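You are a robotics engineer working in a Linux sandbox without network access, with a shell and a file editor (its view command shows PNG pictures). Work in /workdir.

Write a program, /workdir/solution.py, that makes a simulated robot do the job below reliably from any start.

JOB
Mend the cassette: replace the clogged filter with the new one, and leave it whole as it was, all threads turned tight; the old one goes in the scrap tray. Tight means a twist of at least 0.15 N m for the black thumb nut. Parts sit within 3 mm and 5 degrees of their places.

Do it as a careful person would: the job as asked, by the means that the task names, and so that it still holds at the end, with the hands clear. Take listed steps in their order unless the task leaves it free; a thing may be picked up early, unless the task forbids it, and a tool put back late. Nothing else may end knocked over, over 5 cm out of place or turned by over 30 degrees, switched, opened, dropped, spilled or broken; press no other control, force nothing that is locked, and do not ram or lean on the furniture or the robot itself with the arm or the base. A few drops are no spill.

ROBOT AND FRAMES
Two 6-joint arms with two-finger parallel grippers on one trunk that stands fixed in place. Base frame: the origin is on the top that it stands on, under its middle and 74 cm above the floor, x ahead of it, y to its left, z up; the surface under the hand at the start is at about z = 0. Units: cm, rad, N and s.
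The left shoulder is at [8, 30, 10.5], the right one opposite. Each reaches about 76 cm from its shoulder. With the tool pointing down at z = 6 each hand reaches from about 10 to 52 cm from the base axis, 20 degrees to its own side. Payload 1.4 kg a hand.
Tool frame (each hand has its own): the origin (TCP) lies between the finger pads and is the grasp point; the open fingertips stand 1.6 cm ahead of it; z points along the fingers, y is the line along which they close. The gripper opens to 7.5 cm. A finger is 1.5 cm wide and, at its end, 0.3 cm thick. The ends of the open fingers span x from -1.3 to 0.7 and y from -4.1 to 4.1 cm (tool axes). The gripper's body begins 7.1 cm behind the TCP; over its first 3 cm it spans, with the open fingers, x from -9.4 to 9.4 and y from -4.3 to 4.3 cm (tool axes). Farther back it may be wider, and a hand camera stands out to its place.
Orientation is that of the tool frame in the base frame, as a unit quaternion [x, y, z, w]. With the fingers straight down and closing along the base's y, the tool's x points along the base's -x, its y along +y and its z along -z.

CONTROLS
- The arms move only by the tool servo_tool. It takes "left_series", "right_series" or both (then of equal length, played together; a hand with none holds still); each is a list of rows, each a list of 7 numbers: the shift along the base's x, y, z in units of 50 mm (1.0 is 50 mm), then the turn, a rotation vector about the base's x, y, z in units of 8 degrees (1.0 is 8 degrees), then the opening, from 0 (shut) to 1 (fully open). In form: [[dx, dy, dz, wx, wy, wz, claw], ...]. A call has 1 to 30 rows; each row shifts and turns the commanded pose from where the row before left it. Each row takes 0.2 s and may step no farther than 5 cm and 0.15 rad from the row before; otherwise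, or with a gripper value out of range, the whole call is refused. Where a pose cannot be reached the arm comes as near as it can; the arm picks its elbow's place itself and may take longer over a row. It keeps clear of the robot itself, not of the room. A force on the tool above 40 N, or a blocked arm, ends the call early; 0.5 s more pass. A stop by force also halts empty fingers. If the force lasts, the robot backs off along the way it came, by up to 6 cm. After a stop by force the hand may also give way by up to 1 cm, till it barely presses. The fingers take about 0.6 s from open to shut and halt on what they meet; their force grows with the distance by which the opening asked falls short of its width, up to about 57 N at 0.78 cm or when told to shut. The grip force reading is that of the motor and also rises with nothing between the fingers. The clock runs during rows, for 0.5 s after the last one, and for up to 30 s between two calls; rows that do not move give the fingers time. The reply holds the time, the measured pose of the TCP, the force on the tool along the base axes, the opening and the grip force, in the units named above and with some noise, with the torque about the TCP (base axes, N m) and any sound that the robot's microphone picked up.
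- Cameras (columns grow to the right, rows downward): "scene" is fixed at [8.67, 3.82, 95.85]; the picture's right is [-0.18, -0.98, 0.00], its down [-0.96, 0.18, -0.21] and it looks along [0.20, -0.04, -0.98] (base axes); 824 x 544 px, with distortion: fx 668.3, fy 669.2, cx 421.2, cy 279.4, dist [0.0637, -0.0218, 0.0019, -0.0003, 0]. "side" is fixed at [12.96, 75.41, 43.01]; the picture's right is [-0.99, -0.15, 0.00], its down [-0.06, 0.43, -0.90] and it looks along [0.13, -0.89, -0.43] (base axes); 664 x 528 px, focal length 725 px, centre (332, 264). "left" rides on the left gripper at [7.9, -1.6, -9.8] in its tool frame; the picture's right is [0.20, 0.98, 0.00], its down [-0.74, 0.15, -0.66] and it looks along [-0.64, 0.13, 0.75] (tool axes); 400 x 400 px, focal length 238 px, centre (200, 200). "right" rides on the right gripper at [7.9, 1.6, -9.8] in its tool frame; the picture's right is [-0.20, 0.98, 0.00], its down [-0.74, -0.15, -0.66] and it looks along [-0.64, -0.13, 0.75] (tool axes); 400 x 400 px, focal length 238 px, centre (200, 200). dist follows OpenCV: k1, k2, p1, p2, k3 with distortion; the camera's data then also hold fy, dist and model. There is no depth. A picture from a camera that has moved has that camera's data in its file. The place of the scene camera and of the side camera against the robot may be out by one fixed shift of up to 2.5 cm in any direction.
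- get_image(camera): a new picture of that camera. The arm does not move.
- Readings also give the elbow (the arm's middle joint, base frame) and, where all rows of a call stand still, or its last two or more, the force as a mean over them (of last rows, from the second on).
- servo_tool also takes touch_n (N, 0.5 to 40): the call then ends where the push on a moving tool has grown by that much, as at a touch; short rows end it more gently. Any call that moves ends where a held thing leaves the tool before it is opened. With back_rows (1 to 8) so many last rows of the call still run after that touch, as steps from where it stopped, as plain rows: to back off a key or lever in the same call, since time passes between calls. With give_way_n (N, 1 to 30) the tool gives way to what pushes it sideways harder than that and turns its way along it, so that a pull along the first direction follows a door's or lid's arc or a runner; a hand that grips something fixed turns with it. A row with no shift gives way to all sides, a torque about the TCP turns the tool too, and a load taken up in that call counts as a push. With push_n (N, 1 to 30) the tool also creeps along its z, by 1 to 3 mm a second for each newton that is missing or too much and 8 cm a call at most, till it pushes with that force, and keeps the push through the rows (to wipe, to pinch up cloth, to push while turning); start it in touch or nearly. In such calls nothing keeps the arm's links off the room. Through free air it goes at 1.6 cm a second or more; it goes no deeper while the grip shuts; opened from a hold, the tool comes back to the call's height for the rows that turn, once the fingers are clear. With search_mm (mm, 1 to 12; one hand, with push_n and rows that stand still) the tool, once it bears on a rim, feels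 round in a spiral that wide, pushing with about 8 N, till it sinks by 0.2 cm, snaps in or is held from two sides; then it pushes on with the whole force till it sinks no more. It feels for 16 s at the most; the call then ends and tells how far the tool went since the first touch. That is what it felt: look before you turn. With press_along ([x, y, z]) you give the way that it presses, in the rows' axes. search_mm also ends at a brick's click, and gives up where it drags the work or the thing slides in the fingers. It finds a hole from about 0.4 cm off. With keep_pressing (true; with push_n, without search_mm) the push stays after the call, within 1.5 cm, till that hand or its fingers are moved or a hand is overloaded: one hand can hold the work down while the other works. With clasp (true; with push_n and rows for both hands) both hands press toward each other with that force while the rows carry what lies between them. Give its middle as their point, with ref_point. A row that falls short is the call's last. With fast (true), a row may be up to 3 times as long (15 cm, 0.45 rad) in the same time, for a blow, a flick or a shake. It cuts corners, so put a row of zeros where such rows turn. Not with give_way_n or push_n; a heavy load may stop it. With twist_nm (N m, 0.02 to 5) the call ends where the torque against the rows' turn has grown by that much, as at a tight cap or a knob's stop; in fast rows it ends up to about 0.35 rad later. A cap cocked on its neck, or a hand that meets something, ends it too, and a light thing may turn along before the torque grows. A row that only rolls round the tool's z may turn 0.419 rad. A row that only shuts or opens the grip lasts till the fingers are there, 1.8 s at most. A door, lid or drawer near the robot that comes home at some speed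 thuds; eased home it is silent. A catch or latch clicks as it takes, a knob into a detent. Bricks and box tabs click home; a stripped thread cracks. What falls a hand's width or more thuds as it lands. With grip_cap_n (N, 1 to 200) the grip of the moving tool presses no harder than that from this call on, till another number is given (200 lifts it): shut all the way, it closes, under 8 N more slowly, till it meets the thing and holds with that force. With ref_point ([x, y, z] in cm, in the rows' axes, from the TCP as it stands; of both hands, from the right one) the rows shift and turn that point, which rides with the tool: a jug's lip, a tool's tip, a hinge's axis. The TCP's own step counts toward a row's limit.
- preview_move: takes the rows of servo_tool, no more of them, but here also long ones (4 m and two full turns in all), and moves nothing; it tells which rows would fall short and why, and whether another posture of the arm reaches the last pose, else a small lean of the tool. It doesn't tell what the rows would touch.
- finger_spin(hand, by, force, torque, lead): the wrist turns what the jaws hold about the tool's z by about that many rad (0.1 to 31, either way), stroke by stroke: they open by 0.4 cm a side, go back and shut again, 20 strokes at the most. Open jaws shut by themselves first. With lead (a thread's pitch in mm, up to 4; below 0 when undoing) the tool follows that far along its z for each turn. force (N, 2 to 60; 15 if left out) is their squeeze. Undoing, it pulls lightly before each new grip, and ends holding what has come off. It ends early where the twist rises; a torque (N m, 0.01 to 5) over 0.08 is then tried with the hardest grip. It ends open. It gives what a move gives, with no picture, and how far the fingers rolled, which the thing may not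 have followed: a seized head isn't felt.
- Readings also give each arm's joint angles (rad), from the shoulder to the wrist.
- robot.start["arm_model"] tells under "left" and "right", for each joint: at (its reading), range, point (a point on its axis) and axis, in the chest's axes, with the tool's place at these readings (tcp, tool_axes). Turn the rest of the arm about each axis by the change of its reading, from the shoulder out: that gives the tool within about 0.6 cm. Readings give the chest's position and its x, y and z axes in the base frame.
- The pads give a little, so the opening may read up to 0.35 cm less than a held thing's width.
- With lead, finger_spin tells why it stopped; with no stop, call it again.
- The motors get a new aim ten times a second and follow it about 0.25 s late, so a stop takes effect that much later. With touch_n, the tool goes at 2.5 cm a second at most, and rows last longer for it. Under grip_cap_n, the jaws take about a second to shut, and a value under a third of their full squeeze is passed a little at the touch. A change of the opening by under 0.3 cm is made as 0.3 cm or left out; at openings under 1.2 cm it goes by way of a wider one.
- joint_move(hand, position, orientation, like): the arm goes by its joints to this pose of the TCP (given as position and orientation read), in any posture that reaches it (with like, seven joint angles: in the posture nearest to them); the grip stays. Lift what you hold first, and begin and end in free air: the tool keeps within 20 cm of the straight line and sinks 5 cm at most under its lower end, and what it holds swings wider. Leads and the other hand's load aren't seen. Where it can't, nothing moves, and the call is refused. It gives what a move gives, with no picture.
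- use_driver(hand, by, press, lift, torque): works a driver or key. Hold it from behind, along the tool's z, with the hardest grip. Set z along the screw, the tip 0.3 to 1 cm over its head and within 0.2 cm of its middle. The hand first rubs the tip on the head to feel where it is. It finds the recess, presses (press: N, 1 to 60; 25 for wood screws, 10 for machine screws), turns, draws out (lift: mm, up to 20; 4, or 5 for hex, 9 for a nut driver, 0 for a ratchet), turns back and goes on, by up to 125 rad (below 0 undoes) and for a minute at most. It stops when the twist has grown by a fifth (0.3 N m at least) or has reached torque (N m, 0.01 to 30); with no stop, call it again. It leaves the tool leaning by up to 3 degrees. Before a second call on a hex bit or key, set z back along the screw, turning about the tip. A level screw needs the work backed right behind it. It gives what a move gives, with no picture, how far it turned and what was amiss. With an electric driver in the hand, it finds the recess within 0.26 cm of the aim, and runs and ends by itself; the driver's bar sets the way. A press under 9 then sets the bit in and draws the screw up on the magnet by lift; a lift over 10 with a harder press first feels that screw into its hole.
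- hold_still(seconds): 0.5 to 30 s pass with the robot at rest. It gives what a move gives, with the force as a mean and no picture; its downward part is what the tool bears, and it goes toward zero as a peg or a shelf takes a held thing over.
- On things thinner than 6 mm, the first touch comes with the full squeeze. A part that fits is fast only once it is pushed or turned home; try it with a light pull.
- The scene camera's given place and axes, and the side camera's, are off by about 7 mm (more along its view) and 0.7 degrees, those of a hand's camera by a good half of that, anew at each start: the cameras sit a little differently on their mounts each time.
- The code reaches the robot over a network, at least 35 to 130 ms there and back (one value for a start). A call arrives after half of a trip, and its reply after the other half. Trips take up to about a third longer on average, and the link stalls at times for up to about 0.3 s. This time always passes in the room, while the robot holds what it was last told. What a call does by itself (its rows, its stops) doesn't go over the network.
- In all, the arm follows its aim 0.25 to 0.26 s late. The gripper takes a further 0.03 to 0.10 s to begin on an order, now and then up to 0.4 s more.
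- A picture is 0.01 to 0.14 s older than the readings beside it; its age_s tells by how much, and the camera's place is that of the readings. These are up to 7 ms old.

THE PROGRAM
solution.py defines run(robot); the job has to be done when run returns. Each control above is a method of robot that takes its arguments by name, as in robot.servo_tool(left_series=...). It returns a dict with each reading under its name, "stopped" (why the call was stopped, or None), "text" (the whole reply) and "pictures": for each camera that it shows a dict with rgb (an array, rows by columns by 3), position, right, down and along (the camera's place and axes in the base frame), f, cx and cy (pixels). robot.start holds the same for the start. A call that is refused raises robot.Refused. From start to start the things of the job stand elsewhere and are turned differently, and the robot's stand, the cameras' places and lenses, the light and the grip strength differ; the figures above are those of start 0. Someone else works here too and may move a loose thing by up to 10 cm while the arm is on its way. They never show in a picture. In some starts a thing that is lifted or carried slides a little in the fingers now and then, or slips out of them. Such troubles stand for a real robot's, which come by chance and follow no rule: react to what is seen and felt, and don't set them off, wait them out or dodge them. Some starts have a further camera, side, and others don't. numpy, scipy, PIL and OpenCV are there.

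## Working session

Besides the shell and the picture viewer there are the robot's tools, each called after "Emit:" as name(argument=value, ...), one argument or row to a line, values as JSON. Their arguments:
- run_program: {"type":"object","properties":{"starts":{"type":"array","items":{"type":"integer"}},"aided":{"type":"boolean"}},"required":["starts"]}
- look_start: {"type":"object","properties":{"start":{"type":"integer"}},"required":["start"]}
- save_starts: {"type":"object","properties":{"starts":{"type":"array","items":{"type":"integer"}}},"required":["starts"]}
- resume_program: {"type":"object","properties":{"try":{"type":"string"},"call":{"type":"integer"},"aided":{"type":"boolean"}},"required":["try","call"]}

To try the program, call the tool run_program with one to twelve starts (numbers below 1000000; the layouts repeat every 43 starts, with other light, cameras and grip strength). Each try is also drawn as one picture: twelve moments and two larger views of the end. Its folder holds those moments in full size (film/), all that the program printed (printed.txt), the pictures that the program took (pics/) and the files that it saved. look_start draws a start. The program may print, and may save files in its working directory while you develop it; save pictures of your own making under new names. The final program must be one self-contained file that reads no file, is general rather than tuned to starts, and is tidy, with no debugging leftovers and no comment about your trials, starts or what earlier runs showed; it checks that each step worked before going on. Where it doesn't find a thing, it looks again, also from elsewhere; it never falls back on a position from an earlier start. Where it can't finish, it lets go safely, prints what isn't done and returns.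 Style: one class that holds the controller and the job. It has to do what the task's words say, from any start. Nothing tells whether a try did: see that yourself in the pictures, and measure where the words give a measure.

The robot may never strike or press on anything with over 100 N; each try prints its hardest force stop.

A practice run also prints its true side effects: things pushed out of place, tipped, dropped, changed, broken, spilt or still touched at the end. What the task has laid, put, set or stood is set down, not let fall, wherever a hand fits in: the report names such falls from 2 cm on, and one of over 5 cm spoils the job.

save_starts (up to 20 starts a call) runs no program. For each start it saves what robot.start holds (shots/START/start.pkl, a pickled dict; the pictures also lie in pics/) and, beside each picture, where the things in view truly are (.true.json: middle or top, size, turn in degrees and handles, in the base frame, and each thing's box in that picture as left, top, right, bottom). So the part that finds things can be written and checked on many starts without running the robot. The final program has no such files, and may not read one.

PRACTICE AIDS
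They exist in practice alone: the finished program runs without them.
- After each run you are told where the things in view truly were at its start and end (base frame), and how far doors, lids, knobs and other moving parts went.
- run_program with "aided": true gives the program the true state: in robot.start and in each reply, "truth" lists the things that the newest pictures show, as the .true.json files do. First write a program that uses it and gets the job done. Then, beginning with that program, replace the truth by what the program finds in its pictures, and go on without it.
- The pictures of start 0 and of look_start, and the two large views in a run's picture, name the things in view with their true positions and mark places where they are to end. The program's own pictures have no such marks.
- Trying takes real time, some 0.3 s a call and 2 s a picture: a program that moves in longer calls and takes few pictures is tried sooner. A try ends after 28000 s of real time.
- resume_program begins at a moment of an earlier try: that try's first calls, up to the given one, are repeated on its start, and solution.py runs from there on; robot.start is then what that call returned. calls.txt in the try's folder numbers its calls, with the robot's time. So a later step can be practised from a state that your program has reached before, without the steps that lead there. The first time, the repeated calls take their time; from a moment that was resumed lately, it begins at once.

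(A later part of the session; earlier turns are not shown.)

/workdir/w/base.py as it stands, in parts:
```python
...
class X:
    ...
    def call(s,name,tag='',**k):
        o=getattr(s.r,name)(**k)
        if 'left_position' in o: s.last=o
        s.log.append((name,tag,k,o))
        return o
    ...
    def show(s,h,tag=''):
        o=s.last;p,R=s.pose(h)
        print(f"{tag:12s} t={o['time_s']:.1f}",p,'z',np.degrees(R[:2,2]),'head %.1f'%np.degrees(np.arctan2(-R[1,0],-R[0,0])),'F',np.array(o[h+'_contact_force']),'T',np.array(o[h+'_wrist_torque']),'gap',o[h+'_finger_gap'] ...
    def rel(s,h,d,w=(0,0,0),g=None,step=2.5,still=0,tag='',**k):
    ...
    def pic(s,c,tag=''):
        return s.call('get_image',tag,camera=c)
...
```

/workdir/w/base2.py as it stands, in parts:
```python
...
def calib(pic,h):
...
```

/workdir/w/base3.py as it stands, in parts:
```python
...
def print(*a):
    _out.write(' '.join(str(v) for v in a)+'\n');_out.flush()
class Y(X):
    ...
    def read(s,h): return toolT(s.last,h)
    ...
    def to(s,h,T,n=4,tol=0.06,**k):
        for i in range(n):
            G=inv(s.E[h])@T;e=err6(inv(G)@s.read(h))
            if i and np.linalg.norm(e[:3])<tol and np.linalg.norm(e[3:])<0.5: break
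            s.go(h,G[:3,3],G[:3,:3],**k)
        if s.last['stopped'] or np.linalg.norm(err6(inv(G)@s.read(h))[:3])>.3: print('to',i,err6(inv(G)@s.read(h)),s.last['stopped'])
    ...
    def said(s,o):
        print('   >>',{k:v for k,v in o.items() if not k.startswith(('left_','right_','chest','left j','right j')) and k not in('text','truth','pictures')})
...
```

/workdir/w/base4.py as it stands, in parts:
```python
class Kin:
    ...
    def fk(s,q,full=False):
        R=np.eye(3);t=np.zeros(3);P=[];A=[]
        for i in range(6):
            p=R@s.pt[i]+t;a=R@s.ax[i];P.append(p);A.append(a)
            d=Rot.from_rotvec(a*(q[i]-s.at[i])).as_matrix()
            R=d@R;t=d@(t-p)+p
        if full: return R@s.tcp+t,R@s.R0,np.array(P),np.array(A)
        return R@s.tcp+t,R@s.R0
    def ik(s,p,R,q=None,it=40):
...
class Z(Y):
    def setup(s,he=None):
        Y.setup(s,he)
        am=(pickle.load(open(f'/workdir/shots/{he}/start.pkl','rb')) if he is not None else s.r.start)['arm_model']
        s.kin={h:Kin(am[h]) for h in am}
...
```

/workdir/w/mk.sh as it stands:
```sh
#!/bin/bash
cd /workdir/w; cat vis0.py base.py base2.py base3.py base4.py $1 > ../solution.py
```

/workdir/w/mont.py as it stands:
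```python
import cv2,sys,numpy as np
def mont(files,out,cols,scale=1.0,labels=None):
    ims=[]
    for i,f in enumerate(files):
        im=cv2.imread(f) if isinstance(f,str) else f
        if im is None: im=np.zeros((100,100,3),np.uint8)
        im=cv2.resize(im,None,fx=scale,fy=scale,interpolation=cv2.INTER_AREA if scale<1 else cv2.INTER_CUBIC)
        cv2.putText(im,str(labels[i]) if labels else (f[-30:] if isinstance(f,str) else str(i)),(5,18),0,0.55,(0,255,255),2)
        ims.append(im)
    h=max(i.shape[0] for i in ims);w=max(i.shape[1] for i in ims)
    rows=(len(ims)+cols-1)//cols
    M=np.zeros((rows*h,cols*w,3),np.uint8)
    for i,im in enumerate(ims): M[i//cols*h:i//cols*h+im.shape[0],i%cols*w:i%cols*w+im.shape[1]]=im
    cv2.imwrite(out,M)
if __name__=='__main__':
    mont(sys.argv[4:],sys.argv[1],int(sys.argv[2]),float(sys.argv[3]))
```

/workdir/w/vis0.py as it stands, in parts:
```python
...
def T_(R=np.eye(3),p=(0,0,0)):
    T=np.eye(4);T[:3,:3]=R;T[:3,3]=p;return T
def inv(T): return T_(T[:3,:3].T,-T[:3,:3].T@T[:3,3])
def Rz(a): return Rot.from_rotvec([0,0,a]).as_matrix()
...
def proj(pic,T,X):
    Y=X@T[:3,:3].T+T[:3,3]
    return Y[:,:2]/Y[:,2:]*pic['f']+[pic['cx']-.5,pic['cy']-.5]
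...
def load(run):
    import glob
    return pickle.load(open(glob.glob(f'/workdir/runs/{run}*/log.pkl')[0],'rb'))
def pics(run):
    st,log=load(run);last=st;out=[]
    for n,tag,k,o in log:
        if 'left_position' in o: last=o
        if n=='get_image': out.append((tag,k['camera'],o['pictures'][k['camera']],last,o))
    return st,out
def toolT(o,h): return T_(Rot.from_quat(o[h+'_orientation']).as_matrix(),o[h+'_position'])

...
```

```bash
cd /workdir/w; cat > t8.py <<'E'
exec(open('vis0.py').read());from kin import Kin
np.set_printoptions(precision=2,suppress=True,linewidth=200)
for s in (0,33,37):
  st,log=load(f'014_start{s}')
  for h in ('left','right'):
    k=Kin(st['arm_model'][h]);C=toolT(st,h);qc=k.at.copy();L=[];S=[];Q=[];G=[]
    sg=np.zeros(6)
    for n,tag,kw,o in log:
        if n=='servo_tool' and h+'_series' in kw:
            for r in kw[h+'_series']:
                C=T_(Rot.from_rotvec(np.radians(r[3:6])*8).as_matrix()@C[:3,:3],C[:3,3]+np.array(r[:3])*5)
                q1=k.ik(C[:3,3],C[:3,:3],qc)[0];sg=np.clip(sg+(q1-qc)/.008,-1,1);qc=q1
            qm=np.array(o[h+'_joint angles'])[[0,1,3,4,5,6]]
            p,R,P,A=k.fk(qm,True)
            L.append(qc-qm);S.append(sg.copy());Q.append(qm);G.append((np.cross(p-P,[0,0,-1.])*A).sum(1)/30)
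    L=np.degrees(L);S=np.array(S);G=np.array(G)
    print(s,h)
    for j in range(6):
        X=np.c_[np.ones(len(L)),S[:,j],G[:,j]*(j in(1,2,3))];c=np.linalg.lstsq(X,L[:,j],rcond=None)[0]
        print('   j',j,c,'res %.2f'%(L[:,j]-X@c).std(),'raw %.2f'%L[:,j].std())
    if s==33 and h=='left': print(np.c_[L,S][:25])
E
python3 t8.py
```

```text
0 left
   j 0 [-0.07  0.18  0.  ] res 0.15 raw 0.23
   j 1 [-0.89  0.66  0.7 ] res 0.30 raw 0.71
   j 2 [ 1.15  0.48 -1.66] res 0.48 raw 0.66
   j 3 [0.15 0.38 1.63] res 0.32 raw 0.48
   j 4 [-0.03  0.53  0.  ] res 0.17 raw 0.53
   j 5 [-0.07  0.49  0.  ] res 0.18 raw 0.49
0 right
   j 0 [-0.06  0.26  0.  ] res 0.16 raw 0.29
   j 1 [ 0.83  0.78 -0.66] res 0.27 raw 0.75
   j 2 [-0.86  0.63  0.55] res 0.44 raw 0.75
   j 3 [ 0.1   0.39 -0.23] res 0.25 raw 0.46
   j 4 [-0.1   0.47  0.  ] res 0.18 raw 0.47
   j 5 [0.02 0.47 0.  ] res 0.18 raw 0.47
33 left
   j 0 [0.03 0.21 0.  ] res 0.14 raw 0.24
   j 1 [-1.28  0.68  0.96] res 0.26 raw 0.77
   j 2 [ 0.33  0.51 -0.31] res 0.41 raw 0.63
   j 3 [-0.16  0.46 -0.54] res 0.30 raw 0.54
   j 4 [-0.02  0.45  0.  ] res 0.13 raw 0.44
   j 5 [0.04 0.42 0.  ] res 0.15 raw 0.43
[[ 0.22  0.76 -0.48  0.13  0.34 -0.23  1.    1.   -1.    1.    1.   -1.  ]
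 [ 0.35  0.65 -0.14  0.01  0.37 -0.34  1.    1.   -1.    1.    1.   -1.  ]
 [-0.26  0.31  0.   -0.2   0.16  0.56 -1.    0.96  1.   -1.    0.05  1.  ]
 [-0.29  0.23  0.09 -0.59  0.29  0.27 -1.    1.    1.   -1.    0.32  1.  ]
 [ 0.39  0.39  0.13 -0.01 -0.43 -0.22  1.    1.   -1.    1.   -1.   -1.  ]
 [ 0.3  -0.79  0.31  0.53  0.49  0.68  0.8  -1.    1.    1.    1.    1.  ]
 [ 0.4   0.06 -0.56  0.55  0.54  0.83  1.    1.   -1.    1.    0.99  1.  ]
 [ 0.06 -0.8   1.06 -0.26  0.55  0.27 -0.36 -1.    1.   -1.    1.   -0.36]
 [-0.22 -0.66  0.15 -0.35  0.51  0.45 -1.   -1.    1.   -1.    0.72  1.  ]
 [ 0.41  0.49 -0.24  0.03  0.69 -0.11  1.    1.   -1.    1.    1.   -1.  ]
 [ 0.05  0.54 -0.22 -0.06  0.47 -0.44  1.    1.   -1.    1.    1.   -1.  ]
 [-0.21  0.57  0.44 -0.09 -0.48 -0.43 -1.    1.   -1.    1.   -1.   -1.  ]
 [-0.12 -0.97  0.91 -0.51  0.35  0.5  -1.   -1.    1.   -0.96  0.95  1.  ]
 [-0.1  -0.88  0.8  -0.36  0.17  0.53 -1.   -1.    1.   -0.63  1.    1.  ]
 [-0.22 -1.29  1.36 -0.98  0.17  0.19 -1.   -1.    1.   -1.    0.99  0.25]
 [-0.37 -1.1   1.03 -0.78  0.17  0.04 -1.   -1.    1.   -0.42  0.99 -0.08]
 [-0.16  0.5  -0.24 -0.61  0.54 -0.5  -1.    1.   -1.   -1.    1.   -1.  ]
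 [ 0.18  0.45  0.65  0.29 -0.42 -0.29  1.    1.    1.    1.   -1.   -1.  ]
 [ 0.21  0.66  0.69  0.2  -0.49 -0.44  1.    1.    1.    1.   -1.   -1.  ]
 [ 0.32  0.21  0.19  0.21 -0.43  0.41  1.    1.   -1.    1.   -1.    1.  ]
 [-0.09 -0.59  0.2  -0.64 -0.42 -0.5  -1.   -1.    1.   -1.   -1.   -1.  ]
 [-0.2  -0.64  0.8  -0.84 -0.48 -0.51 -1.   -1.    1.   -1.   -1.   -1.  ]
 [ 0.14 -0.43  0.15 -0.75 -0.33  0.14  1.   -1.    1.   -1.   -0.68  1.  ]
 [ 0.17  0.91 -0.85  0.75  0.26  0.24  1.    1.   -1.    1.    1.    1.  ]
 [-0.21  1.05 -0.9   0.67 -0.37  0.43 -0.7   1.   -1.    1.   -0.87  1.  ]]
33 right
   j 0 [-0.07  0.27  0.  ] res 0.14 raw 0.30
   j 1 [-1.97  0.65  1.76] res 0.28 raw 0.79
   j 2 [-1.06  0.52  0.87] res 0.38 raw 0.63
   j 3 [ 0.19  0.51 -0.95] res 0.25 raw 0.56
   j 4 [-0.09  0.4   0.  ] res 0.17 raw 0.42
   j 5 [-0.08  0.31  0.  ] res 0.17 raw 0.35
37 left
   j 0 [-0.06  0.25  0.  ] res 0.17 raw 0.29
   j 1 [-0.12  0.64  0.13] res 0.24 raw 0.64
   j 2 [-0.63  0.33  0.52] res 0.43 raw 0.54
   j 3 [ 0.05  0.48 -0.55] res 0.28 raw 0.55
   j 4 [0.02 0.4  0.  ] res 0.18 raw 0.40
   j 5 [-0.03  0.47  0.  ] res 0.19 raw 0.49
37 right
   j 0 [-0.01  0.31  0.  ] res 0.11 raw 0.32
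   j 1 [-0.52  0.7   0.52] res 0.27 raw 0.75
   j 2 [ 0.17  0.61 -0.39] res 0.28 raw 0.64
   j 3 [0.13 0.52 0.34] res 0.22 raw 0.55
   j 4 [-0.03  0.54  0.  ] res 0.17 raw 0.55
   j 5 [-0.09  0.42  0.  ] res 0.14 raw 0.42
```

```bash
cd /workdir/w; cat > e12.py <<'E'
def exp(x):
    x.setup(0);h='right';x.open[h]=0
    st,log=load('012')
    G=[toolT(o,h) for n,t,k,o in log if n=='servo_tool' and k.get('grip_cap_n')==20][0]
    def zt(z,dx=0,dy=0,a=0): 
        T=G.copy();T[:3,3]+=[dx,dy,z];T[:3,:3]=Rz(np.radians(a))@T[:3,:3];return T
    def tr():
        x.pic('left');o=x.log[-1][3];t={t['name']:t for t in o['truth'] if 'centre' in t}
        print('    ',[(n[:3],t[n]['centre'],t[n]['yaw'],t[n]['tilt']) for n in ('cassette frame','dust screen','grille') if n in t])
    x.rel(h,(0,0,0),grip_cap_n=40)
    for dx,dy,a in [(.25,0,0),(0,.3,0),(-.15,-.15,.5),(0,0,1.2),(.1,.2,-1)]:
        print('offset',dx,dy,a)
        x.to(h,zt(4.5,dx,dy,a),2);x.to(h,zt(3.1,dx,dy,a),5,tol=.04);print('   ',x.read(h)[:3,3]-G[:3,3]);tr()
        o=x.call('servo_tool','search',right_series=[[0]*7]*3,push_n=6,search_mm=4,press_along=[0,0,-1]);x.show(h);x.said(o)
        print('   ',x.read(h)[:3,3]-G[:3,3])
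        tr();x.pic(h)
        x.rel(h,(0,0,4.5-x.read(h)[2,3]+G[2,3]),step=.5)
E
./mk.sh e12.py
```

```text
(no output)
```

Emit:
resume_program(
  try="012_start0",
  call=255,
  aided=true,
)

```text
start 0: the program ran to its end; ended at 443 s after 61 calls; force stops 0; side effects: fc screen is still touched; fc grille is still touched; picture: runs/015_start0/film.png
truly, at the start (base frame, cm): cassette frame middle [27.4, 0.0, 2.8], turned -112.0 degrees; carbon pad middle [27.4, 0.0, 0.7], turned -112.0 degrees; new filter middle [32.1, 24.4, 0.8], turned -151.0 degrees; dust screen middle [27.4, 0.0, 3.1], turned -112.0 degrees; grille middle [27.4, 0.0, 3.9], turned -112.0 degrees; black thumb nut middle [31.2, 9.3, 5.0], turned -112.0 degrees; black thumb nut middle [23.5, -9.2, 5.0], turned -112.0 degrees; clogged filter middle [27.4, 0.0, 1.9], turned -112.0 degrees; scrap tray top [33.5, -22.3, 0.4], turned -94.0 degrees; scrap tray middle [33.5, -22.3, 1.4], turned -94.0 degrees; battery lid middle [33.7, 44.2, 1.7], turned -90.0 degrees; parts board middle [27.9, 49.2, 0.8], turned -90.0 degrees; circuit board middle [30.9, 54.3, 2.1], turned -92.0 degrees; filter cassette leaflet middle [60.8, 6.0, 13.3], turned -92.0 degrees; key mat middle [21.1, 54.4, 1.2], turned -90.0 degrees; remote control leaflet middle [53.3, 66.0, 13.3], turned -90.0 degrees
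truly, at the end (base frame, cm): cassette frame middle [23.6, -3.9, 2.8], turned -75.0 degrees; carbon pad middle [23.6, -3.9, 0.7], turned -75.0 degrees; new filter middle [32.1, 24.4, 0.8], turned -151.0 degrees; dust screen middle [25.9, -3.3, 6.5], turned -89.0 degrees; grille middle [25.9, -3.3, 7.4], turned -89.0 degrees; black thumb nut middle [22.1, 15.8, 0.7], turned 139.0 degrees; black thumb nut middle [20.1, -24.3, 0.7], turned 121.0 degrees; clogged filter middle [23.6, -3.9, 1.9], turned -75.0 degrees; scrap tray top [33.6, -22.6, 0.4], turned -92.0 degrees; scrap tray middle [33.6, -22.6, 1.4], turned -92.0 degrees; black battery middle [26.9, 42.0, 1.5], turned -90.0 degrees; battery lid middle [33.7, 44.2, 1.7], turned -90.0 degrees; black battery middle [26.9, 46.4, 1.5], turned -90.0 degrees; parts board middle [27.9, 49.2, 0.8], turned -90.0 degrees; filter cassette leaflet middle [60.8, 6.0, 13.3], turned -92.0 degrees; circuit board middle [30.9, 54.3, 2.1], turned -92.0 degrees
```

```bash
cd /workdir; cat runs/015*/dbg.txt
```

```text
offset 0.25 0 0
    [0.33 0.07 3.07]
     [('cas', [25.7, -3.5, 2.8], -88.0, 0), ('dus', [26.1, -3.4, 6.2], -88.0, 0), ('gri', [26.1, -3.4, 7.0], -88.0, 0)]
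             t=362.9 [26.13 -3.2   6.24] z [-1.69  4.4 ] head 93.8 F [ 0.1 -0.1  0.3] T [0.07 0.01 0.02] gap 5.55 33.3 stopped in row 3 (right hand): it sank and bears again, or is held from two sides; the commanded pose is now the measured one []
   >> {'stopped': 'stopped in row 3 (right hand): it sank and bears again, or is held from two sides; the commanded pose is now the measured one', 'time_s': 362.9, 'right hand out of reach, approached as far as the arm can': "row 3 (row 3: the arm would meet the robot's body; short by 0.0 cm and 0.0 rad)", 'the right tool went since the first touch': [0.03, -0.26, -0.87], 'stopped in row 3 (right hand)': 'it sank and bears again, or is held from two sides; the commanded pose is now the measured one'}
    [0.44 0.   1.99]
     [('cas', [25.9, -3.5, 2.8], -87.0, 0), ('dus', [26.2, -3.5, 5.2], -88.0, 5), ('gri', [26.2, -3.6, 6.0], -88.0, 5)]
offset 0 0.3 0
    [-0.05  0.18  2.86]
     [('cas', [23.7, -3.9, 2.8], -75.0, 0), ('dus', [25.8, -3.5, 6.0], -88.0, 2), ('gri', [25.8, -3.4, 6.8], -88.0, 2)]
             t=383.3 [25.65 -3.02  6.21] z [-1.53  1.72] head 94.4 F [0.9 1.8 2.1] T [-0.25  0.03 -0.04] gap 5.55 33.5 None []
   >> {'stopped': None, 'time_s': 383.3, 'right hand out of reach, approached as far as the arm can': "row 3 (row 3: the arm would meet the robot's body; short by 0.0 cm and 0.0 rad)"}
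    [-0.04  0.18  1.96]
     [('cas', [23.7, -3.9, 2.8], -75.0, 0), ('dus', [25.8, -3.5, 5.2], -88.0, 0), ('gri', [25.8, -3.5, 6.0], -88.0, 0)]
offset -0.15 -0.15 0.5
    [-0.23 -0.17  3.03]
     [('cas', [23.7, -3.9, 2.8], -75.0, 0), ('dus', [25.5, -3.8, 6.2], -87.0, 1), ('gri', [25.5, -3.7, 7.0], -87.0, 0)]
             t=400.0 [25.68 -2.96  4.3 ] z [-0.77  2.72] head 94.9 F [-0.4 -0.4  1.1] T [-0.07 -0.01  0.02] gap 5.55 33.5 stopped in row 3 (right hand): it sank and bears again, or is held from two sides; the commanded pose is now the measured one []
   >> {'stopped': 'stopped in row 3 (right hand): it sank and bears again, or is held from two sides; the commanded pose is now the measured one', 'time_s': 400.0, 'right hand out of reach, approached as far as the arm can': "row 3 (row 3: the arm would meet the robot's body; short by 0.0 cm and 0.0 rad)", 'the right tool went since the first touch': [0.16, 0.25, -1.38], 'stopped in row 3 (right hand)': 'it sank and bears again, or is held from two sides; the commanded pose is now the measured one'}
    [-0.01  0.24  0.05]
     [('cas', [23.7, -3.8, 2.8], -75.0, 0), ('dus', [25.8, -3.4, 3.3], -87.0, 1), ('gri', [25.8, -3.4, 4.1], -88.0, 1)]
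offset 0 0 1.2
    [0.11 0.06 3.13]
     [('cas', [23.6, -3.8, 2.8], -75.0, 0), ('dus', [25.9, -3.5, 6.4], -86.0, 1), ('gri', [25.9, -3.4, 7.2], -87.0, 1)]
             t=421.2 [25.93 -3.02  6.43] z [-1.57  2.36] head 95.5 F [0.7 1.4 3.4] T [-0.25  0.1   0.01] gap 5.55 32.6 None []
   >> {'stopped': None, 'time_s': 421.2, 'right hand out of reach, approached as far as the arm can': "row 3 (row 3: the arm would meet the robot's body; short by 0.0 cm and 0.0 rad)"}
    [0.24 0.18 2.18]
     [('cas', [23.6, -3.8, 2.8], -75.0, 0), ('dus', [25.9, -3.4, 5.4], -87.0, 3), ('gri', [25.9, -3.4, 6.3], -87.0, 3)]
offset 0.1 0.2 -1
    [0.12 0.23 3.1 ]
     [('cas', [23.6, -3.8, 2.8], -75.0, 0), ('dus', [25.8, -3.4, 6.3], -89.0, 3), ('gri', [25.8, -3.3, 7.2], -89.0, 3)]
             t=441.4 [25.9  -2.85  6.23] z [-1.13  2.64] head 93.2 F [1.  1.  3.2] T [-0.23  0.11 -0.01] gap 5.55 33.6 None []
   >> {'stopped': None, 'time_s': 441.4, 'right hand out of reach, approached as far as the arm can': "row 3 (row 3: the arm would meet the robot's body; short by 0.0 cm and 0.0 rad)"}
    [0.21 0.35 1.98]
     [('cas', [23.6, -3.9, 2.8], -75.0, 0), ('dus', [25.9, -3.3, 5.2], -89.0, 4), ('gri', [25.9, -3.3, 6.1], -89.0, 4)]
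```

```bash
mkdir -p /workdir/v; cd /workdir/v; cat > 0head.py <<'E'
"""Replace the clogged filter of the cassette and screw the cassette together again.

Lengths are in cm and angles in rad. Poses are 4x4 matrices in the base frame. The hand cameras
do all the finding; every look also refines a model of how the arm differs from its readings.
"""
from types import SimpleNamespace

import cv2
import numpy as np
from scipy.ndimage import map_coordinates

HANDS = ("left", "right")
SIDE = {"left": 1, "right": -1}
JOINTS = [0, 1, 3, 4, 5, 6]
TIP = 1.55                  # from the TCP to the fingertips
WRIST = (-4.4, 0, -16.6, 1)  # where the last two joint axes meet, in the tool frame
FRICTION = np.radians([.25, .68, .5, .45, .47, .45])  # by how much a joint trails its command

# Errors of an arm: base shift and tilt, joint offsets, sag, backlash, camera shift and tilt.
ERROR_MEAN = np.r_[np.zeros(11), np.radians([0, .4, .7, .6]),
                   np.radians([-.16, -.03, .03, -.05, -.07, -.04]), np.zeros(6)]
ERROR_SPREAD = np.r_[.8, .8, .4, np.radians([.8, .8, 1, 1.2, 1.2, 2.2, 2.5, 2.5]),
                     np.radians([.4] * 4 + [.02] * 6), .04, .07, .05, np.radians([.1] * 3)]
ERRORS = len(ERROR_MEAN)
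E
cat > 1geom.py <<'E'


class Trouble(Exception):
    """A step did not work."""


# ---------------------------------------------------------------- geometry

def rotation(vector):
    return cv2.Rodrigues(np.asarray(vector, float))[0]


def pose(position=(0, 0, 0), turn=(0, 0, 0)):
    """A pose from a position and a rotation vector or matrix."""
    out = np.eye(4)
    out[:3, :3] = turn if np.ndim(turn) == 2 else rotation(turn)
    out[:3, 3] = position
    return out


def inverse(a):
    return pose(-a[:3, :3].T @ a[:3, 3], a[:3, :3].T)


def apply(a, points):
    return np.asarray(points) @ a[:3, :3].T + a[:3, 3]


def turn_of(a):
    return cv2.Rodrigues(np.ascontiguousarray(a[:3, :3]))[0].ravel() if np.trace(a[:3, :3]) < 2.99 \
        else np.array([a[2, 1] - a[1, 2], a[0, 2] - a[2, 0], a[1, 0] - a[0, 1]]) / 2


def difference(a, b):
    """The shift and the turn, in base axes, that take pose b to pose a."""
    return np.r_[a[:3, 3] - b[:3, 3], turn_of(a[:3, :3] @ b[:3, :3].T)]


def wrap(angle, period=2 * np.pi):
    return (angle + period / 2) % period - period / 2


def yaw_of(a):
    return np.arctan2(a[1, 0], a[0, 0])


def flat(x, y, yaw, z=0.0):
    return pose((x, y, z), (0, 0, yaw))


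def down(x, y, z, heading):
    """Fingers straight down; the hand's camera looks along the heading."""
    return flat(x, y, heading, z) @ np.diag([-1.0, 1, -1, 1])


def raised(a, height):
    return pose((0, 0, height)) @ a


def at_height(a, z):
    return raised(a, z - a[2, 3])


def project(picture, points):
    """Pixels of points that are given in the camera's frame."""
    return points[..., :2] / np.maximum(points[..., 2:], .1) * picture["f"] + [picture["cx"] - .5, picture["cy"] - .5]


def corners(length, width, low, high):
    return np.array([(x * length / 2, y * width / 2, z) for x in (-1, 1) for y in (-1, 1) for z in (low, high)])
E
python3 - <<'E'
import sys;sys.path.insert(0,'../w')
exec(open('../w/vis0.py').read());exec(open('../w/base2.py').read())
from mont import mont
st,P=pics('012')
def hulls(gap):
    out=[]
    for s in (-1,1):
        pts=[(.75,-.15,1.65),(-.7,-.15,1.65),(.75,.35,1.65),(-.7,.35,1.65),(.75,1,-1.4),(.75,2.6,-5),(-6.4,2.6,-5),(-6.4,-.4,-5),(.75,-.5,-5),(.75,2.6,-7.2),(.75,-.5,-7.2),(-6.4,2.6,-7.2),(-6.4,-.4,-7.2)]
        out.append(np.array([(x,s*(y+gap/2),z) for x,y,z in pts]))
    out.append(np.array([(x,y,z) for x in (-9,.3) for y in (-4.6,4.6) for z in (-6.9,-11)]))
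    return out
L=[]
st11,P11=pics('010')
for tag,h,pic,last,o in [P[0],P[6],P[7],P11[3]]:
    he=calib(pickle.load(open('../shots/0/start.pkl','rb'))['pictures'][h],h)[0]
    im=(255*(pic['rgb'][...,::-1]/255.)**.6).astype(np.uint8).copy()
    for H in hulls(last[h+'_finger_gap']):
        uv=proj(pic,inv(he),H);cv2.polylines(im,[cv2.convexHull(uv.astype(np.int32))],True,(0,255,0),1)
    L.append(im)
mont(L,'../w/a.png',4,1.0)
E
```

```text
(no output)
```

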